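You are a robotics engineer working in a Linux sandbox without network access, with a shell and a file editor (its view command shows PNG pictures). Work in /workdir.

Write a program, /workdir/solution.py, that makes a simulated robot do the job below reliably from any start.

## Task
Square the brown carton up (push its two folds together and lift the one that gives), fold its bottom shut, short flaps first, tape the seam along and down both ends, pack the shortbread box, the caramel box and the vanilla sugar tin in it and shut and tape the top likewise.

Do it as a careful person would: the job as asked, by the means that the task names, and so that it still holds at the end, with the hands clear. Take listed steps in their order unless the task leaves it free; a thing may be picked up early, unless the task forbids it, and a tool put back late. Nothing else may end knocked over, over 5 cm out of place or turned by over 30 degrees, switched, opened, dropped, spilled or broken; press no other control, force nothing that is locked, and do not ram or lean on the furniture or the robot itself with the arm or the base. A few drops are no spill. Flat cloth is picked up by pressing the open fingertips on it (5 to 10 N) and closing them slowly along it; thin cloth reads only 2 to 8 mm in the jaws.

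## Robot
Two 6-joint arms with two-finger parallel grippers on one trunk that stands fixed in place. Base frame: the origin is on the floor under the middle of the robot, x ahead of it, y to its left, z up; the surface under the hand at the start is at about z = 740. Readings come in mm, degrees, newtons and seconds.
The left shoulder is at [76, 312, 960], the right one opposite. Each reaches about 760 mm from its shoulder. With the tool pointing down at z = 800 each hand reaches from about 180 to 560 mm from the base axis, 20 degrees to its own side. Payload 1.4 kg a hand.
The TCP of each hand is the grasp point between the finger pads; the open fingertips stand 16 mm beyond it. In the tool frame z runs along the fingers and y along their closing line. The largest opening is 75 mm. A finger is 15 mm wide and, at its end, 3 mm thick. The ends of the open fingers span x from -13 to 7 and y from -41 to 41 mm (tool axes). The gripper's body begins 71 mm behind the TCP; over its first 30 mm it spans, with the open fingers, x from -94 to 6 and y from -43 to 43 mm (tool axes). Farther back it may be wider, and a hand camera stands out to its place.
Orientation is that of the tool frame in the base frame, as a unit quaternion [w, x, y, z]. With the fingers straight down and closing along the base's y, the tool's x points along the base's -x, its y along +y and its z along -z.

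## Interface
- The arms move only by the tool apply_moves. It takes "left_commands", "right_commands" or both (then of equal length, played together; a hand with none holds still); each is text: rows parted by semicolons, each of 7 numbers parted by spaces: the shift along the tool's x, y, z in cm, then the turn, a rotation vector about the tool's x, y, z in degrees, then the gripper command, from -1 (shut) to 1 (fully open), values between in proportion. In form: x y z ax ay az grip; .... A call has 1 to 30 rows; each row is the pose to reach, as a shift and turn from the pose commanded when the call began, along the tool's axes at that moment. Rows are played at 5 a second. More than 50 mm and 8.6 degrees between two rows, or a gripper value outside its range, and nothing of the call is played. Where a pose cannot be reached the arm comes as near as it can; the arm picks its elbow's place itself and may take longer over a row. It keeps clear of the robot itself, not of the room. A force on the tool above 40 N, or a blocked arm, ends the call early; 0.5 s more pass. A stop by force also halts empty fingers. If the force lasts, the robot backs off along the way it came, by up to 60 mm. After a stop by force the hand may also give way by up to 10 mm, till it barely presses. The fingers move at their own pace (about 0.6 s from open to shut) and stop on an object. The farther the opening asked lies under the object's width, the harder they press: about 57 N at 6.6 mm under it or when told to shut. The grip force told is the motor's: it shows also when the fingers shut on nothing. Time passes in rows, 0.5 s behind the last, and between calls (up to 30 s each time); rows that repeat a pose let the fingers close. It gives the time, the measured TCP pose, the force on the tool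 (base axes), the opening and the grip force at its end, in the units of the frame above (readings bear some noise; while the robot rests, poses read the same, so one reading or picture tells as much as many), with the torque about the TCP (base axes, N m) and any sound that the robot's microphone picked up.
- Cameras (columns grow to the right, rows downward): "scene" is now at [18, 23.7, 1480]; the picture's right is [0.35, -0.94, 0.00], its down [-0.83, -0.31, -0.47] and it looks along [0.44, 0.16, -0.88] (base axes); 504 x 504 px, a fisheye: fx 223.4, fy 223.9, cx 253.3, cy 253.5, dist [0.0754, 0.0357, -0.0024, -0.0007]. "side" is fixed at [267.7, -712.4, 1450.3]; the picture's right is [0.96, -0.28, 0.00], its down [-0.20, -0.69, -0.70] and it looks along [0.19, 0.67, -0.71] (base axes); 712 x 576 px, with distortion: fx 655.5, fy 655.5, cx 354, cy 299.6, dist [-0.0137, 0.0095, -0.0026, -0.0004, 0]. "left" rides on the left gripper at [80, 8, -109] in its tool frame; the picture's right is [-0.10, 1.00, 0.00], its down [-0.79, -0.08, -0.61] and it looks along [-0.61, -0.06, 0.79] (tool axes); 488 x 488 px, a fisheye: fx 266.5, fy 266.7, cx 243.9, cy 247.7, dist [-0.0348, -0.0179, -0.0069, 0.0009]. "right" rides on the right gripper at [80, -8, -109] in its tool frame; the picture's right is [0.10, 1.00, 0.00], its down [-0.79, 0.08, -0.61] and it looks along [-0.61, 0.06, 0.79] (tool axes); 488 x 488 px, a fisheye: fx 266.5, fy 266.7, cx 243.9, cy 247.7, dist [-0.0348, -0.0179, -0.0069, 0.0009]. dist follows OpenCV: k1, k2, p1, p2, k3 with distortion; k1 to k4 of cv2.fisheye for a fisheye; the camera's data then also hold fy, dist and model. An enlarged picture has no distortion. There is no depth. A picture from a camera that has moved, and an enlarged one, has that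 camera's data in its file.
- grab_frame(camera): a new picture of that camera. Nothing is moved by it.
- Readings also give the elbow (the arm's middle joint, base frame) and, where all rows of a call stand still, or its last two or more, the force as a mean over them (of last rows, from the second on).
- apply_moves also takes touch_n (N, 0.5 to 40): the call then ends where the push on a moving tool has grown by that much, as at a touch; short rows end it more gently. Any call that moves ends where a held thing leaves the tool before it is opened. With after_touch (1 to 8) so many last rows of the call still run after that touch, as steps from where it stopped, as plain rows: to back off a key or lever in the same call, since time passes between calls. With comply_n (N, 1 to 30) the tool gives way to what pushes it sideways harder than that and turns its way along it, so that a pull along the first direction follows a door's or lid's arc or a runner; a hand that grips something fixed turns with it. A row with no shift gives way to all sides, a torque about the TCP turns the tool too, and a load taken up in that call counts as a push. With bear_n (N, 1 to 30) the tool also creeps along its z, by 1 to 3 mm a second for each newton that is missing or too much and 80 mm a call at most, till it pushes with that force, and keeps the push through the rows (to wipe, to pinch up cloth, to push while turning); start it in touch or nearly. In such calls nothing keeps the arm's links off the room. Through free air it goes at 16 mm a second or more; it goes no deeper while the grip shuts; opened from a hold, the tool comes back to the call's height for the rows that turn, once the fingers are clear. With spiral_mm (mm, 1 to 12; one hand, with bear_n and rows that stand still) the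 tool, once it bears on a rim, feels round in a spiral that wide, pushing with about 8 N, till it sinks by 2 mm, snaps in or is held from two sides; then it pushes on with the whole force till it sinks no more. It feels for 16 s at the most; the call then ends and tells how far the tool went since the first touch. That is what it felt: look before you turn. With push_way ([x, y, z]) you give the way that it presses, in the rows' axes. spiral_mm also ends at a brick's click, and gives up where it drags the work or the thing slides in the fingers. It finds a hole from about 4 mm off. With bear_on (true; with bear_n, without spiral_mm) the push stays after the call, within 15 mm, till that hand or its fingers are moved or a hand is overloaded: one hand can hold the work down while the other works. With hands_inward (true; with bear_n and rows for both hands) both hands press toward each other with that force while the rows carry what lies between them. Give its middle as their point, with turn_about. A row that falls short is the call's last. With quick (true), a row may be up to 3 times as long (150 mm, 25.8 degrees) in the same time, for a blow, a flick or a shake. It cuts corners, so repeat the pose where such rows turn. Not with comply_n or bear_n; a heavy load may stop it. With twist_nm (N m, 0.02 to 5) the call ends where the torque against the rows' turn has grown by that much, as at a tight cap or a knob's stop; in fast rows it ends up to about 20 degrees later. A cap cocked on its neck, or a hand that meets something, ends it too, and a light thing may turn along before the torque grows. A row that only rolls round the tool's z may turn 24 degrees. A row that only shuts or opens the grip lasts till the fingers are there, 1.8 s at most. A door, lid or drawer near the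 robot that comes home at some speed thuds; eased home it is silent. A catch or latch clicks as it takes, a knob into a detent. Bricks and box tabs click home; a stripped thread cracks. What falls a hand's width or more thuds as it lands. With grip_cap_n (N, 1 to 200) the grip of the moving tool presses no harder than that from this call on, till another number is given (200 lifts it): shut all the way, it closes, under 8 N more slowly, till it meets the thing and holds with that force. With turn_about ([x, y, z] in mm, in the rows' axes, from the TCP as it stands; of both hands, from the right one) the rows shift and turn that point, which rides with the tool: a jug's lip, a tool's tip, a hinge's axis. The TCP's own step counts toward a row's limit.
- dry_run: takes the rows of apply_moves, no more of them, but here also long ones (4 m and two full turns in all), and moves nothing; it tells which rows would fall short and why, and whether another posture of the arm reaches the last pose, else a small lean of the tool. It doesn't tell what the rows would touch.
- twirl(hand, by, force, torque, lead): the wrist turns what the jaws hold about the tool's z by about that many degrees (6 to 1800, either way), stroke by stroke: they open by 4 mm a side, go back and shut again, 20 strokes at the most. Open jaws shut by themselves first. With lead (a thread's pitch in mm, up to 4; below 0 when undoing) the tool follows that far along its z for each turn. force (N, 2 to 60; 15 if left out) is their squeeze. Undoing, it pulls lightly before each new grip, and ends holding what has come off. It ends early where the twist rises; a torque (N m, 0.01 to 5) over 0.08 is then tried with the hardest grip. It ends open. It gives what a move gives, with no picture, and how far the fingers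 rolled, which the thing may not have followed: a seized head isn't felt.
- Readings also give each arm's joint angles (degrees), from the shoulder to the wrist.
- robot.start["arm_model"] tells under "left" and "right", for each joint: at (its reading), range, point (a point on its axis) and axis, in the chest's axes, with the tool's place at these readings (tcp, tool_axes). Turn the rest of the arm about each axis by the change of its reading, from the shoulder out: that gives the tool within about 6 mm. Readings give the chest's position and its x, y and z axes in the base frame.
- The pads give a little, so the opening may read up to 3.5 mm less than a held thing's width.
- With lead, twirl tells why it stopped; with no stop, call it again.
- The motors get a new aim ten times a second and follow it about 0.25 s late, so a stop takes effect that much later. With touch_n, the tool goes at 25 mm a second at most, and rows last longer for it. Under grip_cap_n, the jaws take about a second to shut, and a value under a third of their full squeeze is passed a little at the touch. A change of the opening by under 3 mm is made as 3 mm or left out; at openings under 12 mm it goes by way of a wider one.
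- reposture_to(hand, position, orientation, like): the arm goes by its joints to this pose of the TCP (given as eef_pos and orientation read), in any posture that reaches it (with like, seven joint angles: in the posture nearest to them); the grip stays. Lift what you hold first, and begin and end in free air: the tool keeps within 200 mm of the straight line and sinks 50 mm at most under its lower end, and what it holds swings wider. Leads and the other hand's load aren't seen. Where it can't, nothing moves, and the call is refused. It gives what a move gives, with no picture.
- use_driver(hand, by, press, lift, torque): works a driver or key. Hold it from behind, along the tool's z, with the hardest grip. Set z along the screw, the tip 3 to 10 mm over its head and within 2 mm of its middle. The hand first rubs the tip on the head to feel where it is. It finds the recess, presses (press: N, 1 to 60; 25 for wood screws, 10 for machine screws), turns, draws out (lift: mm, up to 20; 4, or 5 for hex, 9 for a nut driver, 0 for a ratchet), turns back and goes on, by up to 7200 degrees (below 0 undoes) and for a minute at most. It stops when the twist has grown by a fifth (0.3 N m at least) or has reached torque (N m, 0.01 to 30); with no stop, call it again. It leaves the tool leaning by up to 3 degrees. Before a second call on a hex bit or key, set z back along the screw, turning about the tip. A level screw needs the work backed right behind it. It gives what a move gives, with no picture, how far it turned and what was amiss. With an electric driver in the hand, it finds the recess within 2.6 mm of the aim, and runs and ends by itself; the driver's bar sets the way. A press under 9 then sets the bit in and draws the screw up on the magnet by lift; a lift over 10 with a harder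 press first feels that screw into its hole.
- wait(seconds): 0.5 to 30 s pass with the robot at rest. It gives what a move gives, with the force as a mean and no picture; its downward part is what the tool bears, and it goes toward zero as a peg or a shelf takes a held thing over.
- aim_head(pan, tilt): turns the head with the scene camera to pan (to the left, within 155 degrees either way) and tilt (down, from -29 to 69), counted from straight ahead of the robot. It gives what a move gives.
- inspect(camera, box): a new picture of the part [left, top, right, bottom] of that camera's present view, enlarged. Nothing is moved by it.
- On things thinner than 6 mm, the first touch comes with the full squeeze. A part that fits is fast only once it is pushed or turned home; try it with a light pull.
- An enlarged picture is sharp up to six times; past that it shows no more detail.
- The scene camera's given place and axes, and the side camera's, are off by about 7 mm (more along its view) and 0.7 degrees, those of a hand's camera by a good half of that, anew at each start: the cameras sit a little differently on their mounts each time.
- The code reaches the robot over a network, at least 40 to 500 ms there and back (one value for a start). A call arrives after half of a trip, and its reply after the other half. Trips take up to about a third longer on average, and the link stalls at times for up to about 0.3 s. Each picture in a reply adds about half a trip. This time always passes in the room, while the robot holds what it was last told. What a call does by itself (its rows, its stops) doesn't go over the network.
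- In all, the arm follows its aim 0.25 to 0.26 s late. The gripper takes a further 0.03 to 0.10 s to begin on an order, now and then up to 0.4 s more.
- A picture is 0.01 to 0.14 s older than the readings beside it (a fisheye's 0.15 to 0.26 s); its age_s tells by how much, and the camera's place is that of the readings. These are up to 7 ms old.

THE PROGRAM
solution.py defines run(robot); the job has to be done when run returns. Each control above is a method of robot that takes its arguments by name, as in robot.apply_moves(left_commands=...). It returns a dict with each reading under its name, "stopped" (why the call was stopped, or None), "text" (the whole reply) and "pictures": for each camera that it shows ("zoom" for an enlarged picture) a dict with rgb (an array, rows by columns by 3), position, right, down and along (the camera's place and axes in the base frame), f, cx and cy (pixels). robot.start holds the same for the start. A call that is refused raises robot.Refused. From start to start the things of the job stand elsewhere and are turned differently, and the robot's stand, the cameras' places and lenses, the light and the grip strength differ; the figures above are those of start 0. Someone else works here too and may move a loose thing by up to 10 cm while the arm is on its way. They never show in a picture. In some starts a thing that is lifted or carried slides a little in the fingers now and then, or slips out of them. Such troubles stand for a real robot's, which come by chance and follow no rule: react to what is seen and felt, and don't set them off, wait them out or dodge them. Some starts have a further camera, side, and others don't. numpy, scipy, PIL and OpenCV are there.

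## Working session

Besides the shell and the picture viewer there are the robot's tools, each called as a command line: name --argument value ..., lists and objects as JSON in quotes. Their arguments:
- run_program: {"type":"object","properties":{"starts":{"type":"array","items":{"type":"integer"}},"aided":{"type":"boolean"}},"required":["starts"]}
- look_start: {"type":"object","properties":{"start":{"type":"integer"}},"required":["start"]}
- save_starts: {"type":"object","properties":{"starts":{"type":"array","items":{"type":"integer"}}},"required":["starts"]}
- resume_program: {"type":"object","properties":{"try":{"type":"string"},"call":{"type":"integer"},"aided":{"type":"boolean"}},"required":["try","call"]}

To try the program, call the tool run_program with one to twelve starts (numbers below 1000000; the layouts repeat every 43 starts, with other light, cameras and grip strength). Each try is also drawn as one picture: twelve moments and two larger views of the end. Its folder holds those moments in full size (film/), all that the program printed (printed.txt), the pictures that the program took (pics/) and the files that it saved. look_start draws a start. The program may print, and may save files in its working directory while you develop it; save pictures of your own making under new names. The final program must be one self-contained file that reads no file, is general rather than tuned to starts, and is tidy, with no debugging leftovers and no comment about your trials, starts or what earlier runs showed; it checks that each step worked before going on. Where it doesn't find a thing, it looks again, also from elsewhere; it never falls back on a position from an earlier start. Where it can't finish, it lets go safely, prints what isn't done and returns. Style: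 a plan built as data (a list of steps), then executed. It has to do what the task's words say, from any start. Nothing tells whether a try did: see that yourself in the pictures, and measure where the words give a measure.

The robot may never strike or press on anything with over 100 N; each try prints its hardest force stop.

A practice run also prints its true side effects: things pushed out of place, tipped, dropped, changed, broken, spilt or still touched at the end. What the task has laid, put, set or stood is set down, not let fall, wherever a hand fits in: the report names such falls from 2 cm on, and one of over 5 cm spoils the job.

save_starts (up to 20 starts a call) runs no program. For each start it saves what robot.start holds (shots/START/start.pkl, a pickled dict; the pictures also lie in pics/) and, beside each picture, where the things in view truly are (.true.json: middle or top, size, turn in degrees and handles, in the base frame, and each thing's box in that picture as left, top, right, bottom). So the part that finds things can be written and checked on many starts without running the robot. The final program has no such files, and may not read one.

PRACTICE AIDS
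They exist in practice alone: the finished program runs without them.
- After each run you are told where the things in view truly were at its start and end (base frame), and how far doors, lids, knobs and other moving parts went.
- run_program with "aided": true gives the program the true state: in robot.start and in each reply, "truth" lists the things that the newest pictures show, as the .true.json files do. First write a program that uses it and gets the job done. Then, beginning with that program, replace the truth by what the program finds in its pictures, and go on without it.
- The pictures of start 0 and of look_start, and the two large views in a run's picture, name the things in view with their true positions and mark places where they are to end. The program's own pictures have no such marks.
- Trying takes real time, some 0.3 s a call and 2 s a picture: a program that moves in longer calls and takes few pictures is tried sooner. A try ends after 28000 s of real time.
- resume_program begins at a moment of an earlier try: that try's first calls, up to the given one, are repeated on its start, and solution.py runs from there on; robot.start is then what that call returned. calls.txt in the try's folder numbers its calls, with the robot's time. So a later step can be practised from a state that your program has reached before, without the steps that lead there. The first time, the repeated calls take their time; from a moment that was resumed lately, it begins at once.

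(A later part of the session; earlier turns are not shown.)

```bash
cd /workdir/dev; cat job.py
```

```text
# ---------------------------------------------------------------- the steps

class Job:
    """The steps of the job. Each can be begun anew after it went wrong, and checks its outcome."""

    def __init__(self, robot):
        self.rig = Rig(robot)
        self.bench = Bench(self.rig)
        self.planner = Planner(self.bench)
        self.held, self.gun_home, self.attempt = dict.fromkeys(HANDS), None, 0

    def calibrate(self):
        self.bench.calibrate()

    def survey(self):
        self.bench.survey()

    def approach(self, plan):
        """Takes hands to where their strokes on the carton begin, and anew if it has been moved meanwhile."""
        for attempt in range(4):
            planned, strokes = self.bench.carton, plan(self.bench.carton)
            for hand, keys in strokes.items():
                self.rig.travel(hand, poses_of(keys)[0])
            if np.all(np.array(planned.gap(self.bench.find_carton())) < (5, 3)):
                return strokes
        raise Trouble("the carton does not stay in its place")

    def hover(self, hand, pose, grip, look):
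        """Takes a hand over a thing and looks from there, until the thing lies where the hand expects it."""
        for attempt in range(4):
            self.rig.travel(hand, reaching(pose * grip)[0])
            expected, pose = pose, look()
            if np.all(np.array(expected.gap(pose)) < (12, 8)):
                return pose
        raise Trouble("the thing does not stay in its place")

    def hold(self, hand, name=None, grip=None, balls=np.zeros((0, 4)), load=None):
        """Notes what a hand holds, if anything."""
        self.held[hand], self.rig.carried[hand], self.rig.load[hand] = name and (name, grip), balls, load

    # Squaring the carton up

    def make_room(self):
        """Slides the flat carton to where a finger fits beside each of its folds."""
        rig, bench, planner = self.rig, self.bench, self.planner
        for attempt in range(3):
            flat = bench.carton
            goal = planner.flat_place(flat)
            if goal is flat:
                return
            how = planner.best(product((0, 30), (20, 10, 0)), lambda *how: planner.both(drag_strokes(flat, goal, *how)))[1]
            rig.move(self.approach(lambda flat: drag_strokes(flat, goal, *how)), step=6)
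            bench.expect(bench.form._replace(pose=goal))
            bench.aside(*HANDS)
            bench.find_carton(30)

    def plant(self, hand, how):
        """Sets a fingertip on the table beside a fold; it is there when it stands lower than on the carton."""
        def touch(gap):
            rig.go(hand, rig.sent[hand].moved(max(0, TABLE + 25 - rig.tip(hand)[2]) * Z),
                   beside_fold(flat, hand, gap, 22, *how), step=12)
            rig.go(hand, Key(beside_fold(flat, hand, gap, -4, *how), -4 * Z), step=6, hold=1)
            return rig.tip(hand)[2]

        rig, flat = self.rig, self.bench.carton
        top = touch(-25)
        for gap in (8, 13, 4, 19, 0):
            level = touch(gap)
            print('   plant',hand,gap,'%.1f %.1f'%(top,level))
            if level < top - 3.5:
                return rig.correct(hand, (TABLE - level) * Z)
        raise Trouble("no room for a finger beside the carton's %s fold" % hand)

    def squeeze(self):
        """Pushes the flat carton's folds together and lifts the one that gives."""
        def plan(flat):
            hows.append(self.planner.squeezing(flat)[1])
            return squeeze_strokes(flat, *hows[-1])

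        def span():
            left, right = (flat.pose.local(rig.tip(hand)) for hand in HANDS)
            print('   sq',fm(left),fm(right),fm(rig.force('left')@flat.pose.R),fm(rig.force('right')@flat.pose.R),'%.0f'%np.linalg.norm(left-right),end=''); state('',('lw',))
            if left[1] - right[1] < 335 or left[2] > 8:
                raise Trouble("a finger has slipped off its fold")
            return np.linalg.norm(left - right)

        rig, bench, hows = self.rig, self.bench, []
        if bench.form.skew > 15:
            return
        rig.set_jaws(0, *HANDS)
        self.make_room()
        strokes = self.approach(plan)
        for hand in HANDS:
            self.plant(hand, hows[-1])
        flat, spans = bench.form, []
        bench.expect(*(flat._replace(skew=skew) for skew in (42, 2, 18, 24, 30, 36, 48, 54, 60)))
        for stage, step in ((1, 3), (2, 8), (3, 8)):
            rig.move({hand: [keys[stage]] for hand, keys in strokes.items()}, step=step)
            spans.append(span())
        for push in (25, 30):
            for force, angle in ((push, 6), (18, 16), (8, 30)):
                keys = squeeze_keys(flat.pose, *hows[-1], force, angle)
                rig.press({hand: [key] for hand, key in keys.items()}, force, step=9, hold=6)
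                spans.append(span())
            if spans[-1] < spans[1] - 6:
                break
        else:
            rig.move({hand: keys[2:0:-1] for hand, keys in strokes.items()}, step=8)
            raise Trouble("the carton's folds do not give")
        rig.move({hand: keys[4:] for hand, keys in strokes.items()}, step=9)
        bench.aside(*HANDS)
        bench.find_carton()
        if bench.form.skew < 15:
            raise Trouble("the carton has stayed flat")

    def square(self):
        """Tips the leaning walls over until they stay upright."""
        def plan(tube):
            hows.append(self.planner.overturning(tube, bench.form.skew)[1])
            return overturn_strokes(tube, bench.form.skew, *hows[-1])[0]

        rig, bench, hows = self.rig, self.bench, []
        for attempt in range(2):
            if bench.form.skew >= 82:
                return
            rig.set_jaws(0, *HANDS)
            strokes, leaning = self.approach(plan), bench.form
            _, away, over = overturn_strokes(leaning.pose, leaning.skew, *hows[-1])
            slid = leaning.pose.along(0, -hows[-1][0], 0)
            bench.expect(*(Form(slid, leaning.size, skew) for skew in (90, 30, 38, 46, 54, 62, *range(70, 112, 4))))
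            rig.move(strokes, step=9)
            rig.go("left", away, away.pose.moved(130 * Z + 60 * Y))
            rig.go("right", *over[:2], step=7)
            rig.call("wait", seconds=15)
            rig.go("right", *over[2:], step=9)
            bench.aside(*HANDS)
            bench.find_carton(30)
        if not 74 <= bench.form.skew <= 106:
            raise Trouble("the carton is not square")

    # Turning and moving the carton

    def stand_up(self, height):
        """Raises the lying carton by its upper flap and stands it, with that end up, where it is needed."""
        def plan(lying):
            ease, (place, hand, grip, bend, sag) = planner.raising(lying, height, goal)
            if ease < -5:
                raise Trouble("the carton's flap is out of reach")
            places.append(place)
            rig.set_jaws(PINCH_OPENING, hand)
            return {hand: pinch_stroke(raising(lying, place, height, bend, sag), 3, grip)}

        rig, bench, planner, places = self.rig, self.bench, self.planner, []
        if not bench.form.flaps:
            goal = planner.sealing_place(TALL) if height == TALL else planner.packing_place(list(GOODS))
            (hand, keys), = self.approach(plan).items()
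            lying = bench.form
            standing = Form(places[-1], height, lying.skew, (0, 0, 0, -8))
            rig.go(hand, *keys[1:3], step=10)
            rig.set_jaws(0, hand)
            rig.go(hand, keys[3], step=7, hold=3)
            if not 0.5 < rig.opening(hand) < 7:
                raise Trouble("the flap is not between the fingers")
            bench.expect(standing, lying)
            rig.go(hand, *keys[4:-1], step=12)
            rig.grip(hand, 30)
            rig.go(hand, keys[-1], step=12)
            bench.expect(*(standing._replace(skew=skew) for skew in (range(74, 103, 4) if height == TALL else [90])))
            bench.aside(hand)
            bench.find_carton(30, 15)
        for side in range(4):
            bench.measure_flap(side, range(-30, 16, 2))
        print('   flaps',bench.form.flaps,bench.form.skew)

    def clamp(self, path_from, *outcomes):
        """Clamps the standing carton's ends between the hands and takes it along a path."""
        def plan(carton):
            path = path_from(carton)
            ease, hows = self.planner.clamping(path)
            if ease < 0:
                raise Trouble("the carton's ends are out of reach")
            return {hand: clamp_stroke(hand, path, *hows[hand]) for hand in HANDS}

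        self.rig.set_jaws(0, *HANDS)
        strokes = self.approach(plan)
        self.bench.expect(*outcomes)
        self.rig.move(strokes, step=8)
        self.bench.aside(*HANDS)
        self.bench.find_carton(35, 12)

    def shift(self, ease, better):
        """Slides the standing carton to a better place, unless a step is easy enough where it is."""
        bench = self.bench
        for attempt in range(3):
            if ease(bench.carton) >= 7:
                return
            goal = better()
            if np.all(np.array(goal.gap(bench.carton)) < (8, 2)):
                break
            self.clamp(lambda carton: sliding(carton, goal), bench.form._replace(pose=goal))
        if ease(bench.carton) < -2:
            raise Trouble("the carton is out of reach")

    def lay_down(self):
        """Rolls the carton over so that its open end faces the robot."""
        bench, planner = self.bench, self.planner
        if bench.form.flaps:
            place, follow = planner.rolling(ground(bench.carton), planner.packing_place(list(GOODS)))[1]
            self.clamp(lambda carton: rolling(ground(carton), place, follow), Form(place, TALL + CARD, 90), bench.form)
        if bench.form.flaps:
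            raise Trouble("the carton has not rolled over")

    # Folding

    def fold(self, side):
        """Folds a flap in, and again if it springs back too far."""
        def plan(carton):
            hand, *how = planner.folding(carton, side)[1]
            rig.set_jaws(0, hand)
            return {hand: fold_stroke(carton, side, min(bench.form.flaps[side], 50), *how)}

        rig, bench, planner = self.rig, self.bench, self.planner
        usual = (85, 47)[side % 2]
        for attempt in range(2):
            if bench.form.flaps[side] >= usual - 10:
                return
            self.shift(lambda carton: planner.folding(carton, side, 7)[0], lambda: planner.sealing_place(bench.form.size))
            (hand, keys), = self.approach(plan).items()
            folded = with_flaps(bench.form, usual, side)
            bench.expect(folded, bench.form, with_flaps(folded, usual / 2, side))
            rig.go(hand, keys[1], step=7)
            rig.go(hand, keys[2], step=8)
            rig.go(hand, *keys[3:], step=6)
            if side % 2 == 0:
                rig.call("wait", seconds=20)
            rig.go(hand, *poses_of(keys[7:3:-1]), keys[4].pose.moved(45 * Z), step=12)
            bench.expect(*(folded._replace(skew=skew) for skew in {folded.skew, (folded.skew + 90) / 2, 90}))
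            bench.aside(hand)
            bench.find_carton()
            print('   rest',bench.measure_flap(side, range(-12, 112, 3)),bench.form.skew); state()
        if bench.form.flaps[side] < usual - 20:
            raise Trouble("the flap does not stay down")

    # The tape gun

    def hold_gun(self, grip):
        self.hold("right", "gun", grip, gun_balls(grip)[0], (GUN_WEIGHT, grip.local(GUN_CENTRE)))

    def take_gun(self, grip):
        """Takes the gun by its handle and lifts it."""
        rig, bench = self.rig, self.bench
        rig.set_jaws(55, "right")
        gun = self.hover("right", bench.gun, grip, lambda: bench.find_gun(hand="right"))
        self.gun_home = self.gun_home or gun
        rig.go("right", *reaching(gun * grip), step=12, hold=1)
        if not 15 < rig.grip("right", 0, 5, grip_cap_n=200) < 30:
            raise Trouble("the tape gun's handle is not between the fingers")
        del bench.boxes["gun"]
        self.hold_gun(grip)
        rig.go("right", rig.sent["right"].moved(40 * Z), step=10)

    def measure_grip(self):
        """Sees how the gun sits in the hand by now."""
        if self.rig.opening("right") < 10:
            raise Trouble("the tape gun has slipped out")
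        score, grip = true_grip(Edges(self.rig.glance("right")), self.rig.pose("right"), self.held["right"][1])
        print('    grip %.2f moved %s'%(score,fm(grip.gap(self.held["right"][1]))))
        if score > 0.3:
            self.hold_gun(grip)
        return self.held["right"][1]

    def lay_gun(self, place):
        rig = self.rig
        rig.travel("right", (place * self.held["right"][1]).moved(45 * Z))
        pose = place * self.measure_grip()
        rig.go("right", pose.moved(25 * Z), pose.moved(6 * Z), step=6)
        self.hold("right")
        self.bench.note_gun(place)
        rig.go("right", pose, step=3, hold=1)
        rig.grip("right", 55)
        rig.go("right", reaching(pose)[0], step=12)

    def move_gun(self, place):
        self.take_gun(*self.planner.gun_moving(self.bench.gun, place)[1])
        self.lay_gun(place)

    def return_gun(self):
        for attempt in range(3):
            if np.all(np.array(self.bench.find_gun().gap(self.gun_home)) < (25, 15)):
                return
            self.move_gun(self.gun_home)
            self.bench.aside("right", wide=True)
        raise Trouble("the tape gun is not back in its place")

    # Taping

    def roll(self, places, step=5):
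        """Takes the gun's roller through some places. Tells how often tape was heard to come off the roll."""
        self.rig.heard.clear()
        self.rig.go("right", *tape_stroke(self.bench.carton, self.held["right"][1], places), step=step)
        print('   roll',places[-1],''.join(w[0] for w in self.rig.heard),roller(self))
        return self.rig.heard.count("rip")

    def start_tape(self, lean):
        """Holds the long flaps down, and runs tape up the right end and on to them."""
        def plan(carton):
            ease, how = self.planner.taping(carton, 10, [lean])
            if ease < -3:
                raise Trouble("the carton is out of the gun's reach")
            hows.append(how)
            return {"right": tape_stroke(carton, self.held["right"][1], up_the_end(0)), "left": hold_stroke(carton, *how[1])}

        rig, bench, hows = self.rig, self.bench, []
        rig.set_jaws(56, "left")
        holding, unsealed = self.approach(plan)["left"], bench.form
        for key, opening in zip(holding[1:], (56, 44, 30, 24)):
            rig.set_jaws(opening, "left")
            rig.go("left", key, step=6)
        show(rig,'hold',['left'])
        self.measure_grip()
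        if not any(self.roll(up_the_end(push)) for push in (5, 7, 9)):
            raise Trouble("the tape does not stick to the right end")
        self.roll(ON_TO_THE_TOP)
        bench.expect(with_flaps(unsealed, 90, 0, 1, 2, 3), unsealed)
        rig.go("left", holding[-1].pose, holding[-2].pose.moved(8 * Z), holding[0].pose.moved(75 * bench.carton.R[:, 0]), step=10)
        rig.set_jaws(PIN_OPENING, "left")
        bench.aside("left", wide=True)
        return pin_stroke(bench.carton, *hows[-1][2])

    def end_tape(self, pinning):
        """Runs the tape on along the seam, pins the carton, runs the tape down the left end and cuts it."""
        rig = self.rig
        self.measure_grip()
        self.roll(ALONG_THE_SEAM)
        rig.travel("left", pinning[0].pose)
        rig.go("left", *pinning[1:], step=7)
        self.measure_grip()
        self.roll(OVER_THE_EDGE)
        for push in (7, 9):
            self.roll(down_the_end(push)[:2])
            if self.roll(down_the_end(push)[2:]):
                break
        for slant in (57, 68):
            self.roll(cutting(slant))
            if "snap" in rig.heard:
                break
        self.roll(OFF_THE_END, 12)
        rig.go("left", *pinning[1::-1], step=10)
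        self.bench.aside("left", wide=True)

    def sealed(self):
        """Whether, in the last picture, both long flaps lie shut and tape runs down the left end."""
        return min(self.bench.measure_flap(side, range(30, 96, 3)) for side in (1, 3)) > 80 and self.bench.end_is_taped()

    def tape(self):
        bench, planner = self.bench, self.planner
        if self.attempt and self.sealed():
            return
        self.shift(lambda carton: planner.taping(carton, 10)[0], lambda: planner.sealing_place(bench.form.size))
        lean = planner.taping(bench.carton, 10)[1][0]
        (place,) = planner.parking(bench.find_gun(), gun_grip(lean))[1]
        if np.any(np.array(place.gap(bench.gun)) > 1):
            self.move_gun(place)
        self.take_gun(gun_grip(lean))
        self.end_tape(self.start_tape(lean))
        self.lay_gun(bench.gun)
        bench.aside("right", wide=True)
        bench.find_carton(30, 15)
        if not self.sealed():
            raise Trouble("the tape does not hold the flaps shut down to the left end")

    # Packing

    def pick(self, hand, name, how):
        """Takes one of the goods and lifts it."""
        rig, bench = self.rig, self.bench
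        pose, half = bench.boxes[name]
        grip, seated = (goods_grip(2 * half, PACKING[name][0], *how[:n]) for n in (4, 2))
        rig.set_jaws(75, hand)
        pose = self.hover(hand, pose, grip, lambda: bench.refind_goods(name, hand))
        rig.go(hand, *reaching(pose * grip), step=10, hold=1)
        rig.grip(hand, 0, 7, grip_cap_n=GOODS_SQUEEZE)
        self.hold(hand, name, seated, goods_balls(2 * half, seated), (GOODS_WEIGHT, seated.local((0, 0, 0))))
        bench.boxes[name] = Pose(), half
        rig.go(hand, rig.sent[hand].moved(35 * Z), step=8)
        show(rig,'picked',[hand])
        if not -6 < rig.opening(hand) - 2 * half[1] < 5:
            raise Trouble("the %s is not between the fingers" % name)

    def release(self, hand, keys):
        """Sets down what a hand holds by the last keys of a stroke, and opens the fingers just enough."""
        rig = self.rig
        rig.go(hand, *keys[:-1], step=7)
        rig.load[hand] = None
        rig.go(hand, keys[-1], step=3, hold=1)
        show(rig,'down',[hand])
        self.hold(hand)
        rig.grip(hand, rig.opening(hand) + 12, grip_cap_n=200)

    def set_down(self, hand, place, grip):
        name, pose = self.held[hand][0], place * grip
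        self.rig.travel(hand, pose.moved(45 * Z))
        self.release(hand, [pose.moved(8 * Z), pose, Key(pose, -3 * Z)])
        self.bench.boxes[name] = place, self.bench.boxes[name][1]
        self.rig.set_jaws(75, hand)
        self.rig.go(hand, reaching(pose)[0], step=12)

    def relay(self, name):
        """The left hand brings one of the goods within the right one's reach."""
        bench, planner = self.bench, self.planner
        place, half = bench.boxes[name]
        ease, how = planner.picking("left", name, place)
        further, spot = planner.relaying(name, how[1])
        print('   picking %.0f'%ease,how)
        if min(ease, further) < 0:
            raise Trouble("the %s is out of reach" % name)
        self.pick("left", name, how)
        self.set_down("left", spot[0], goods_grip(2 * half, PACKING[name][0], spot[1], how[1]))
        bench.aside("left", wide=True)

    def pack(self, name):
        def plan(carton):
            ease, keys = planner.packing(carton, name)
            if ease < -2:
                raise Trouble("the carton is out of reach")
            return {"right": keys}

        rig, bench, planner = self.rig, self.bench, self.planner
        if name in bench.fallen:
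            self.approach(plan)
            if bench.in_carton(name):
                return bench.aside("right")
            bench.aside("right", wide=True)
        bench.find_goods(name)
        self.shift(lambda carton: planner.filling(carton, [name]) + 3, lambda: planner.packing_place([name]))
        if planner.picking("right", name, bench.boxes[name][0])[0] < 5:
            self.relay(name)
        self.pick("right", name, planner.picking("right", name, bench.boxes[name][0])[1])
        keys = self.approach(plan)["right"]
        rig.go("right", *keys[1:3], step=10)
        self.release("right", keys[3:])
        rig.go("right", *keys[-3::-1], step=10)
        if not bench.in_carton(name):
            bench.fallen.add(name)
            raise Trouble("the %s is not seen in the carton" % name)
        bench.aside("right")
        bench.find_carton()

    # After a step went wrong

    def back_off(self, hand):
        """Takes the force off a hand, lets go of a flap, and draws the hand back and up out of the carton's way."""
        rig, bench = self.rig, self.bench
        if self.held[hand] and rig.grip(hand, 0, 7) < 10:
            name = self.held[hand][0]
            bench.fallen.add(name)
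            if name in GOODS:
                bench.boxes[name] = flat_pose(*rig.tip(hand)[:2], TABLE, 0), bench.boxes[name][1]
            self.hold(hand)
        rig.play({hand: [rig.sent[hand].blend(rig.pose(hand), k / 8) for k in range(1, 9)]})
        if not self.held[hand]:
            rig.grip(hand, rig.opening(hand) + 12, grip_cap_n=200)
        for shift in (-30 * rig.sent[hand].R[:, 2], *[40 * Z] * 5):
            if clearance(rig.arm(hand), bench.boxes.values())[0] > 20 or margin(hand, rig.sent[hand].moved(shift)) < 0:
                break
            rig.go(hand, rig.sent[hand].moved(shift), step=10)

    def put_away(self, hand):
        """Lays down whatever a hand still holds."""
        name, grip = self.held[hand]
        if name == "gun":
            return self.lay_gun(self.bench.gun)
        ease, (place,) = self.planner.best(zip(self.planner.free_spots(name)), lambda place: self.planner.ease(
            hand, reaching(place * grip), 75, ignore=[name]), 5)
        self.set_down(hand, place, grip)

    def recover(self):
        """Frees the hands, takes them away, and looks at the carton and the gun anew."""
        for hand in HANDS:
            self.back_off(hand)
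        for hand in HANDS:
            if self.held[hand]:
                self.put_away(hand)
            self.bench.aside(hand, wide=True)
        if "low" not in self.bench.boxes:
            self.bench.find_carton(60, 25)
            if "gun" not in self.bench.boxes:
                self.bench.find_gun(self.rig.look())

    def finish(self):
        self.bench.aside(*HANDS, wide=True)


# ---------------------------------------------------------------- the plan

def closing(end):
    return [("fold the %s's left short flap" % end, Job.fold, 0),
            ("fold the %s's right short flap" % end, Job.fold, 2),
            ("fold the %s's near long flap" % end, Job.fold, 1),
            ("fold the %s's far long flap" % end, Job.fold, 3),
            ("tape the %s along and down both ends" % end, Job.tape)]


PLAN = [("calibrate the arms and cameras", Job.calibrate),
        ("find the things", Job.survey),
        ("push the carton's folds together", Job.squeeze),
        ("square the carton up", Job.square),
        ("stand it bottom up", Job.stand_up, TALL),
        *closing("bottom"),
        ("roll it on to its side", Job.lay_down),
        ("stand it on its bottom", Job.stand_up, SHORT),
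        *[("pack the %s" % name, Job.pack, name) for name in GOODS],
        *closing("top"),
        ("put the tape gun back", Job.return_gun),
        ("take the hands clear", Job.finish)]
ATTEMPTS = 4
```

```bash
cd /workdir/dev; cat strokes.py; cat dbg.py
```

```text
# ---------------------------------------------------------------- the carton
#
# A standing carton's frame lies in the middle of its walls' upper rim, with x along the seam to the
# robot's left. Its sides count from there: 0 left end, 1 near side, 2 right end, 3 far side.
# A lying carton's frame lies on the table under its middle, with x from its open end away.

HALF = (112.0, 76.5)
WALL, FLAP, CARD = 101.0, 75.0, 3.0
TALL, SHORT = WALL + FLAP + 0.5, WALL + CARD
PINCH_OPENING = 64.0
FINGERS = np.array([(x, side * y, z) for x, y, z in ((-4, 3, TIP), (7, 3, TIP), (-50, 15, -34), (7, 15, -34))
                    for side in (1, -1)])


def hinge(carton, side):
    """A frame on the middle of a flap's crease: x outward, y along the crease."""
    return (carton * Pose(R=turn(Z, 90 * side))).along(HALF[side % 2], 0, 0)


def on_flap(crease, angle, radius, along=0.0):
    return crease.at(-radius * sin(angle), along, radius * cos(angle))


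def flap_panel(side, angle):
    crease, half = hinge(Pose(), side).along(0.5, 0, 1.5 * (side % 2)), HALF[1 - side % 2] - 1.5
    return crease.at(0, -half, 0), 2 * half * crease.R[:, 1], on_flap(crease, angle, FLAP) - crease.p


def carton_panels(flaps, height, skew=90):
    walls = [(crease.at(1.5, -half, 0), 2 * half * crease.R[:, 1], -height * Z)
             for side in range(4) for crease, half in [(hinge(Pose(), side), HALF[1 - side % 2] + 1.5)]]
    shear = np.array([X, (cos(skew), sin(skew), 0), Z])
    return [np.array(panel) @ shear for panel in walls + [flap_panel(side, angle) for side, angle in enumerate(flaps)]]


def tube_panels(skew, length=TALL + FLAP):
    """The lying, open carton, with its ends' walls raised to an angle."""
    rise = 2 * HALF[1] * vec(0, -cos(skew), sin(skew))
    corners = [vec(-length / 2, y, 3) for y in (HALF[0], -HALF[0])]
    corners += [corners[1] + rise, corners[0] + rise]
    return [(a, b - a, length * X) for a, b in zip(corners, corners[1:] + corners[:1])]


def ground(carton):
    """The frame on the table under a standing carton, with x away from the robot."""
    return flat_pose(*carton.p[:2], TABLE, carton.yaw - 90)


def finger(flat, along, y, z, lean, tilt):
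    """Shut fingers beside a lying carton, leaning their tips to its left and forward."""
    return tip_at(flat.at(along, y, z), flat.R @ turn(Y, -tilt) @ turn(X, lean) @ DOWN)


def drag_strokes(flat, goal, along, tilt):
    """Slides the flat carton under a fingertip of each hand."""
    way = (goal.p - flat.p) / max(np.linalg.norm(goal.p - flat.p), 1)
    return {hand: [Key(finger(frame, along, 110 * s - 75, z, -20 * s, tilt), push * (0.7 * pull * way - Z))
                   for frame, z, push, pull in ((flat, 60, 0, 0), (flat, 15, 0, 0), (flat, 3, 4, 0), (goal, 3, 4, 1),
                                                (goal, 3, 2, 0), (goal, 60, 0, 0))] for hand, s in SIGN.items()}


def beside_fold(flat, hand, gap, z, along, tilt):
    return finger(flat, along, *((HALF[0] + gap, z, -22) if hand == "left" else (-265 - gap, z, 0)), tilt)


def squeeze_keys(flat, along, tilt, push, angle, lean=0):
    """A fingertip against each fold of the carton, when its right wall has risen to an angle."""
    y, z = -112 - 152 * cos(angle), (152 - angle / 4) * sin(angle)
    return {"left": Key(finger(flat, along, 111 + angle / 20, 0, -22 - angle / 12, tilt),
                        -push * flat.R[:, 1] - (3 + push / 6) * Z),
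            "right": Key(finger(flat, along, y, z, lean, tilt), push * flat.R[:, 1] - max(0, 2 - angle) * Z)}


def squeeze_strokes(flat, along, tilt):
    """Pushes the flat carton's folds together and follows the right one up."""
    rows = [squeeze_keys(flat, along, tilt, *row) for row in (
        (3, 0), (9, 1), (16, 4), (4, 45), (3, 60, -3), (3, 75, -6), (2, 85, -9), (2, 95, -10))]
    rows += [{"left": finger(flat, along, 118, 4, -30, tilt), "right": finger(flat, along, y, z, 0, tilt)}
             for y, z in ((-170, 135), (-205, 132), (-250, 150))]
    return {hand: [beside_fold(flat, hand, -25, 60, along, tilt)] + [row[hand] for row in rows] for hand in HANDS}


def overturn_strokes(tube, skew, shift, along, tilt):
    """Raises the leaning walls by their crest and tips them over so far that they spring back to square.

    The left hand keeps the carton from sliding until the crest can be pressed down.
    """
    def crest(angle, slid, out=0.0, push=0.0, pin=0.0):
        point = tube.at(along, -112 - slid - 150 * cos(angle), 4 + 150 * sin(angle))
        R = tube.R @ turn(Y, -tilt) @ turn(X, np.interp(angle, (50, 95), (0, -42))) @ DOWN
        force = tube.R @ (push * vec(0, sin(angle), cos(angle)) + pin * vec(0, cos(angle), -sin(angle)))
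        return Key(Pose(point - R @ vec(0, 7 + out, -14), R), force, point)

    def foot(y, z, lean=-30, push=0.0):
        return Key(finger(tube, along, y, z, lean, tilt), -push * tube.R[:, 1])

    left = [foot(135, 50), foot(124, 10), foot(117, 6)]
    right = [Key(crest(skew, 0, 25).pose.moved(50 * Z)), crest(skew, 0, 25), crest(skew, 0, 5)]
    for angle, share, push, pin in ((50, 0.1, 1.5, 0), (70, 0.5, 2.5, 0), (88, 1, 3, 1), (100, 1, 3, 7)):
        if angle > skew + 5 or pin > 1:
            left.append(foot(111 - share * shift, 7, min(-30, -0.45 * angle), push / sin(angle) + 0.5))
            right.append(crest(angle, share * shift, 0, push, pin))
    over = [crest(angle, shift, out, push, pin) for angle, out, push, pin in (
        (112, 0, 2.5, 6), (128, 0, 3, 4), (115, 0, 1, 0), (100, 0, 0, 0), (88, 0, 0, 0), (85, 40, 0, 0))]
    return {"left": left, "right": right}, foot(135 - shift, 90, -45), over


def laid(height):
    """A standing carton's frame in that of the same carton lying on its near side."""
    return Pose(((FLAP - height) / 2, 0, HALF[1] + 1.5), aim(-X, Y))


def tipped(carton, height, angle):
    """A standing carton tipped about the lower edge of its near side."""
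    return carton.turned(carton.R[:, 0], -angle, carton.at(0, HALF[1] + 1.5, -height))


def raising(lying, goal, height, bend, sag):
    """The carton's poses from lying to standing at a goal, each with the angle by which the pinched flap is bent outward.

    To spare the wrist, the flap is bent outward at the start and may sag inward at the end.
    """
    risen = tipped(lying * laid(height), height, -90)
    return [(tipped(risen.blend(goal, share), height, 90 - angle).moved(lift * Z), flap) for angle, share, lift, flap in (
        (0, 0, 0, bend), (28, 0, 2, max(10, bend - 24)), (50, 0.5, 24, 10), (78 - sag, 1, 26, 12), (78 - sag, 1, 0, 12),
        (90, 1, -1, -sag))]


def flap_grip(carton, side, facing, roll, along, bend=0.0, flap=None):
    """The tool pinching a flap: facing one way along the crease, leaning along it by roll, and bent outward.

    The flap is bent as far as the tool, unless an angle is given for it.
    """
    point = on_flap(hinge(carton, side), -(bend if flap is None else flap), FLAP - 23, along)
    return Pose(point, hinge(carton, side).R @ turn(Y, bend) @ turn(X, roll) @ aim(-Z, facing * Y))


def pinch_stroke(path, side, grip):
    """Comes on to a flap, pinches it and carries the carton along a path."""
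    (start, bend), balls = path[0], hand_balls(PINCH_OPENING)[:14]
    reaching = flap_grip(start, side, *grip, bend, 0)
    centres = hinge(start, side).local(reaching.at(balls[:, :3]))
    depth = FLAP - np.min((centres[:, 2] - balls[:, 3])[(centres[:, 0] < 0) & (np.abs(centres[:, 1]) < HALF[0] + 10)])
    outside = reaching.moved((depth + 16) * start.R[:, 2])
    keys = [flap_grip(pose, side, *grip, flap) for pose, flap in path]
    return [outside.moved(60 * (1 - start.R[2, 2]) * Z), outside, reaching, *keys[:-1], Key(keys[-1], -2 * Z),
            keys[-1].moved(50 * Z - 22 * keys[-1].R[:, 2])]


def rolling(start, goal, follow):
    """The tall carton rolled away from the robot on to its far side: rows of its middle and of how far the hands have turned.

    Start and goal lie on the table under its middle, with x forward.
    The hands follow it up to an angle; then its edge is set down and the table turns it the rest of the way.
    """
    def posed(angle, share, lift):
        forward = up * (sin(angle) - 1) - ahead * cos(angle)
        middle = share * forward * X + (ahead * sin(angle) + up * cos(angle) + lift) * Z
        return start.blend(goal, share) * Pose(middle, turn(Y, angle)), min(angle, follow)

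    ahead, up, last = HALF[1] + 1.5, TALL / 2, min(follow, 80)
    return [posed(*row) for row in ((0, 0, 0), (8, 0, 10), (last / 2, 0.45, 14), (last, 1, 12), (last, 1, 0),
                                    (45 + last / 2, 1, -2), (90, 1, -4))]


def sliding(carton, goal):
    return [(ground(carton.blend(goal, share)).moved((carton.p[2] - TABLE - 70 + lift) * Z), 0)
            for share, lift in ((0, 0), (0.1, 3), (1, 3), (1, -2))]


def clamp_stroke(hand, path, roll, lean, tilt):
    """One hand's part in clamping the carton's ends between the fingertips and taking it along a path."""
    s = SIGN[hand]

    def key(row, gap, push, lift=0.0):
        pose, turned = row
        seam = pose.R[:, 1]
        R = np.column_stack([cross(seam, Z), seam, Z]) @ turn(Y, turned - tilt) @ turn(X, -s * lean) @ turn(Z, s * roll)
        return Key(tip_at(pose.at(12, s * (HALF[0] + 4 + gap), 18) + lift * Z, R @ DOWN), -s * push * seam)

    return [key(path[0], 40, 0, 40), key(path[0], 14, 0), key(path[0], 0, 2), *(key(row, 0, 7) for row in path),
            key(path[-1], 3, 0, 4), key(path[-1], 35, 0, 25)]


def fold_stroke(carton, side, first, roll, tilt, slope):
    """Folds a flap from an angle by pressing down, first on its rim with a slope of the shut fingers, then with their tips.

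    The hand is rolled about itself and tilted along the crease; it leans inward as far as the slope asks.
    A short flap is bent far in, so that it stays down; over a long one the hand rises to clear the other.
    """
    crease, long = hinge(carton, side), side % 2
    R = turn(X, tilt) @ turn(Z, roll) @ aim(-Z, X)
    slopes = np.radians(np.arange(120))
    reach = -FINGERS @ R.T @ np.array([np.sin(slopes), 0 * slopes, np.cos(slopes)])
    own = np.argmax(reach[4:].max(0) >= reach[:4].max(0))
    end, root = FINGERS[reach[:4, own].argmax()], FINGERS[4 + reach[4:, own].argmax()]
    R = turn(Y, slope - own) @ R
    flank = end + 22 * (root - end) / np.linalg.norm((R @ (root - end))[::2])
    along = np.clip(R[1] @ (end - vec(-25, 0, -60)), -45, 45)
    rows = [(first - 5, 0, 25, 0), (first - 5, 0, -2, 0), (first, 12, 0, 0), (max(first + 5, 14), 12, 0, 0),
            (max(first + 8, 38), 7, 0, 0), (90 - slope, 6, 0, 0)]
    rows += ([(76, 7, 0, 10), (84, 7, 0, 20), (90, 8, 0, 24), (93, 10, 0, 24)] if long
             else [(82, 6, 0, 0), (92, 6, 0, 0), (111, 7, 0, 0), (132, 7, 0, 0)])
    keys = []
    for angle, push, lift, rise in rows:
        axes = turn(Y, rise) @ R
        if angle <= 90 - slope:
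            touching, radius = flank, FLAP
        else:
            touching, radius = min(FINGERS[:4], key=lambda corner: axes @ corner @ vec(cos(angle), 0, sin(angle))), 53
        point = on_flap(crease, angle, radius, along + R[1] @ (touching - end)) + (lift + CARD * long) * Z
        keys.append(Key(Pose(point - crease.R @ axes @ touching, crease.R @ axes), -push * (1 + 0.3 * long) * Z, point))
    return keys


# ---------------------------------------------------------------- the tape gun
#
# Its frame has x from the handle to the roller and z up as it lies on its side.

GUN_WEIGHT, GUN_CENTRE = 4.3, vec(35, 0, 0)
GUN_BALLS = np.array([(a, -20, 0, 17) for a in range(-140, -10, 25)]
                     + [(39 + 32 * cos(t), 6 + 32 * sin(t), c, 24) for t in range(0, 360, 45) for c in (-8, 8)]
                     + [(a, b, c, 14) for a, b in ((100, -35), (125, -35), (140, -49)) for c in (-16, 16)], float)


def gun_grip(lean, working=True):
    """The tool on the handle, in the gun's frame; for work its camera looks toward the roll."""
    return Pose((-48 if working else -55, -20, 0), turn(Y, -lean) @ aim(-Z, X if working else -X))


def reaching(pose):
    return [pose.along(0, 0, -65), pose]


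def gun_balls(grip):
    return [np.column_stack([grip.local(GUN_BALLS[:, :3]), GUN_BALLS[:, 3]])]


def gun_at(carton, along, up, slant):
    """The gun over the seam's line, with its roller at a place and its handle rising at a slant."""
    R = turn(Y, -slant) @ np.column_stack([-X, Z, Y])
    return carton * Pose(vec(along, 0, up) - R @ GUN_ROLLER, R)


def tape_stroke(carton, grip, places):
    """Keys from rows of the roller's place, the slant and the pushes along the seam and down."""
    return [Key(gun_at(carton, along, up, slant) * grip, carton.R @ vec(forward, 0, -down), carton.at(along, 0, up))
            for along, up, slant, forward, down in places]


def up_the_end(push):
    return (-150, -55, 110, 0, 0), (-123, -55, 110, 0, 0), (-123, -55, 110, push, 0), (-123, -5, 105, push, 0)


def down_the_end(push):
    return (124, -8, 38, 0, 0), (123, -8, 38, -push, 0), (123, -58, 38, -push, 1)


def cutting(slant):
    return (123, -58, 48, -6, 1), (123, -58, slant, -5, 0)


ON_TO_THE_TOP = (-122, 12, 95, 2, 0), (-110, 22, 85, 0, 0), (-98, 19, 80, 0, 1), (-92, 16, 80, 1, 5), (-55, 16, 80, 1, 7)
ALONG_THE_SEAM = (-20, 16, 65, 1, 7), (20, 16, 50, 1, 7), (60, 16, 42, 1, 7), (95, 16, 38, 1, 7)
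OVER_THE_EDGE = (110, 16, 38, 1, 5), (117, 14, 38, 1, 3), (123, 6, 38, 0, 2)
OFF_THE_END = (126, -58, 55, 0, 0), (150, -50, 55, 0, 0), (160, 40, 55, 0, 0)
PIN_OPENING = 42.0


def hold_stroke(carton, pitch, yaw):
    """Presses both long flaps down near the left end, with a fingertip on each."""
    R = carton.R @ turn(Z, yaw) @ turn(Y, 90 - pitch) @ aim(-Z, X)
    return [Key(Pose(carton.at(75, 0, up) - R @ vec(5, 0, TIP), R), -push * Z)
            for up, push in ((75, 0), (45, 0), (25, 8), (8, 15), (4, 18))]


def pin_stroke(carton, roll, lean, heading):
    """Pins the carton to the table with both fingertips, and draws it toward the roller."""
    R = carton.R @ turn(Z, heading) @ turn(Y, lean) @ turn(Z, roll) @ DOWN
    return [Key(tip_at(carton.at(70, -55, up), R), carton.R @ vec(pull, 0, -push))
            for up, push, pull in ((45, 0, 0), (12, 0, 0), (7, 18, 0), (7, 18, 3))]


# ---------------------------------------------------------------- the goods
#
# Their frames lie in their middles, with x along their length.

GRIP_DEPTH = 22.0


def goods_grip(size, ahead, facing, pitch=0, tilt=0, twist=0):
    """The tool on a box's long sides, some way ahead of its middle, with the camera facing one of its ends.

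    A tilt or twist across the box is gone once the fingers have shut: the box turns to lie flat between them.
    """
    return tip_at(vec(facing * ahead, 0, size[2] / 2 - GRIP_DEPTH + abs(tilt) / 7),
                  turn(Z, twist) @ turn(X, tilt) @ turn(Y, pitch) @ aim(-Z, facing * X))


def goods_balls(size, grip):
    centres = np.outer(np.linspace(-1, 1, 5) * (size[0] / 2 - 18), X)
    return np.column_stack([grip.local(centres), np.full(5, math.hypot(*size[1:]) / 2 - 3)])


def lane_stroke(carton, size, lane, facing, lean):
    """Lowers a box lengthwise on to one side of the floor.

    The hand weaves, so that first its heel and then its camera pass the short flaps, and tilts away from the wall.
    """
    end, tilt = 2 * CARD + size[2] - GRIP_DEPTH + 3.5, math.copysign(8, lane)
    keys = [tip_at(carton.at(facing * ahead, share * lane, up - SHORT),
                   carton.R @ turn(X, share * tilt - lean * (up > 150)) @ aim(-Z, facing * X))
            for ahead, share, up in ((12, 0, 202 + size[2] - GRIP_DEPTH), (12, 0, 165), (12, 0, 105), (6, 0.6, 90), (-12, 1, 78),
                                     (-12, 1, 56), (-3, 1, end + 8), (-3, 1, end))]
    return keys + [Key(keys[-1], -3 * Z)]


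def top_stroke(carton, size, base, lean):
    """Lays a box crosswise on the others, out of the short flaps' way; the near flap passes between hand and camera."""
    end = 2 * CARD + base + size[2] - GRIP_DEPTH
    keys = [tip_at(carton.at(0, 24, up - SHORT), carton.R @ turn(X, -lean * (up > 150)) @ aim(-Z, Y))
            for up in (204 + size[2] - GRIP_DEPTH, 165, 125, end + 8, end)]
    return keys + [Key(keys[-1], -3 * Z)]


# ======================= dev only
np.set_printoptions(precision=1, suppress=True, linewidth=200)
TRUTH = {}; CALLS=[0]; FRAME=[Pose()]
def fm(v,n=0): return '('+' '.join('%.*f'%(n,x) for x in v)+')'
_call=Rig.call
def _counted(self,name,**a):
    r=_call(self,name,**a); CALLS[0]+=1
    for t in r.get('truth') or []: TRUTH[t['name'].replace('brown carton ', '').replace('brown ','')] = t
    if r.get('stopped') and 'touch_n' not in a: print('   !stop',CALLS[0],str(r['stopped'])[:70]); show(self,'',st=True)
    for l in r['text'].split('\n'):
        if any(w in l for w in ('out of reach','leant','slid','slip','left the')) or l.startswith('heard') and set(l[6:].replace(',',' ').split())-{'rip'}: print('   !',CALLS[0],l[:130])
    return r
Rig.call=_counted
def show(rig, tag='', hands=HANDS, st=False):
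    s = '%-7s' % (tag,); F=FRAME[0]
    for h in hands:
        p = rig.pose(h)
        s += ' %s%s F%s' % (h[0].upper(), fm(F.local(p.at(0,0,16))), fm(rig.force(h)@F.R))
        if 0.3<rig.opening(h)<74: s+=' o%.1f'%rig.opening(h)
    print(s, end='' if st else '\n')
    if st: state('',keys=st)
def state(tag='', keys=True):
    T=TRUTH; s = ' <%s> ' % tag
    if 'carton' in T: s += 'c%s y%.0f t%s ' % (fm(FRAME[0].local(T['carton']['centre'])), T['carton']['yaw'], T['carton']['tilt'])
    for k in sorted(T, key=lambda k: k.split()[::-1]):
        if 'now' in T[k]:
            n=''.join(w[0] for w in k.split()[:2])
            if (keys is True and (abs(T[k]['now'])>2 and n not in('bw','rw') or n=='lw')) or (keys is not True and n in keys): s += '%s=%.0f ' % (n, T[k]['now'])
    print(s)
def ctruth():
    """middle of the walls; x toward the left wall, y toward the back wall"""
    g=lambda n:vec(*TRUTH[n]['centre'])
    l,r=g('left wall'),g('right wall'); c=(l+r)/2; x=unit(l-r); y=g('back wall')-g('carton'); y=unit(y-x*(x@y))
    return Pose(c,np.column_stack([x,y,np.cross(x,y)]))
def gtruth():
    g=TRUTH['red tape gun']; c=vec(*g['centre']); h=vec(*g['handles'][0])-c
    return flat_pose(*c, math.degrees(math.atan2(-h[1],-h[0]))-10.4)
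SIDE=[None]
def side(rig,point,size):
    if SIDE[0] is None:
        try: SIDE[0]=View(rig.call('grab_frame',camera='side')['pictures']['side'])
        except Exception: SIDE[0]=False
    v=SIDE[0]
    if not v: return
    uv=v.project(np.array(point,float)); r=size/2*v.f[0]/np.linalg.norm(point-v.pose.p)
    rig.call('inspect',camera='side',box=[int(a) for a in (max(0,uv[0]-r*1.23),max(0,uv[1]-r),min(712,uv[0]+r*1.23),min(576,uv[1]+r))])
def ck(job,name):
    import pickle,base64,io,zlib
    rig=job.rig; job.bench.edges=None if name[0]!='!' else job.bench.edges; keep=rig.robot,rig.now; rig.robot=rig.now=None
    if rig.head is not None: rig.head.rgb=None
    G=globals()
    class P(pickle.Pickler):
        def persistent_id(self,o): return o.__name__ if isinstance(o,type) and G.get(o.__name__) is o and o.__module__==__name__ else None
    b=io.BytesIO(); P(b).dump((CALLS[0],FRAME[0],job)); rig.robot,rig.now=keep
    open('ck_%s.txt'%name,'w').write("{'calls':%d,'data':%r}"%(CALLS[0],base64.b64encode(zlib.compress(b.getvalue())).decode()))
def boot(robot):
    import pickle,base64,io,zlib
    if 'RESUME' not in globals(): return Job(robot)
    G=globals()
    class U(pickle.Unpickler):
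        def persistent_load(self,n): return G[n]
    CALLS[0],FRAME[0],old=U(io.BytesIO(zlib.decompress(base64.b64decode(RESUME['data'])))).load()
    job=Job(robot)
    for new,o in ((job.rig,old.rig),(job.bench,old.bench),(job,old)):
        new.__dict__.update({k:v for k,v in o.__dict__.items() if k not in('rig','bench','robot','now')})
    return job
def struth(H):
    c=ctruth(); x=c.R[:,0]*(1 if c.R[1,0]>0 else -1)
    return flat_pose(*c.p[:2],740+H,math.degrees(math.atan2(x[1],x[0])))
_find=Bench.find; _fit=fit; SC=[]; QUIET=[False]
def fit(*a,**k):
    r=_fit(*a,**k); SC.append(r[0]); return r
def _f(self,name,cands,shift,swing,hand=None):
    SC.clear(); P,k=_find(self,name,cands,shift,swing,hand); T=None; n=len(cands); extra=''
    try:
        if name=='carton':
            f=self.forms[k]; extra='sk%.0f %s'%(f.skew,'' if f.flaps else 'lying')
            if f.flaps: T=struth(f.size)
            else: c=TRUTH['carton']; T=flat_pose(*c['centre'][:2],740,wrap(c['yaw']+90,180))
        elif name=='tape gun': T=gtruth()
    except KeyError: pass
    if not QUIET[0] or len(SC)>n: print('  see %s %s sc %.2f%s %s'%(name[:9],fm([*P.p[:2],P.yaw]),max(SC[-n:]),' (retry %.2f)'%max(SC[:n]) if len(SC)>n else '',extra), '' if T is None else 'err '+fm([*(P.p-T.p)[:2],wrap(P.yaw-T.yaw,180)],1))
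    return P,k
Bench.find=_f
def spy(cls,name):
    f=getattr(cls,name); depth=spy.depth
    def g(self,*a,**k):
        depth[0]+=1
        try: r=f(self,*a,**k)
        finally: depth[0]-=1
        if depth[0]==0 and not QUIET[0]: print('  plan',name,str(('%.0f'%r[0],r[1]) if isinstance(r,tuple) else r).replace(' | z 0.00 0.00 1.00',''))
        return r
    setattr(cls,name,g)
spy.depth=[0]
for n in('folding','taping','sealing_place','overturning','clamping','raising','rolling','parking','packing_place','relaying'): spy(Planner,n)
def tip_angle():
    c=ctruth(); return c
def cstate(tag=''):
    c=ctruth(); x=c.R[:,0]; f=cross(x,Z); print('   <%s> mid%s head %.0f roll %.0f ang %.0f lw %.0f'%(tag,fm(c.p),math.degrees(math.atan2(x[1],x[0])),math.degrees(math.asin(x[2])),math.degrees(math.atan2(c.R[:,1]@f,c.R[2,1])),TRUTH['left wall']['now']))

def gun_err(job):
    """true gun in the frame of the believed gun: centre shift, dip and yaw of the handle"""
    g=TRUTH['red tape gun']; P=job.rig.pose('right')*job.held['right'][1].inv()
    c=P.local(g['centre']); h=unit(P.local(g['handles'][0])-c); h0=unit((-93,-17,0))
    R=Rotation.align_vectors([h],[h0])[0].as_matrix()
    return 'dc%s rot%s droller%s'%(fm(c),fm(rotvec(R)),fm(Pose(c,R).at(GUN_ROLLER)-GUN_ROLLER))
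def roller(job):
    G=job.rig.pose('right')*job.held['right'][1].inv(); C=job.bench.carton; d=-G.R[:,0]@C.R
    return 'roller%s slant %.0f F%s'%(fm(C.local(G.at(GUN_ROLLER))),math.degrees(math.atan2(d[2],d[0])),fm(job.rig.force('right')@C.R))

def drive(robot,first=0,last=99):
    import time,traceback
    job=boot(robot)
    for number,(what,step,*arguments) in list(enumerate(PLAN))[first:last]:
        for job.attempt in range(ATTEMPTS):
            print('== %d %s [%d] call %d t %.0f cpu %.0f'%(number,what,job.attempt,CALLS[0],job.rig.now['clock'],time.process_time()))
            try:
                step(job,*arguments); break
            except (Trouble,robot.Refused) as trouble:
                print('TROUBLE',trouble,'@',[f.name for f in traceback.extract_tb(trouble.__traceback__)][1:]); state()
                try: job.recover()
                except (Trouble,robot.Refused) as t2: print('TROUBLE in recover',t2)
        else:
            print('GAVE UP'); return job
        e=job.bench.edges; ck(job,str(number+1)); job.bench.edges=e
    print('FINISHED'); return job
```

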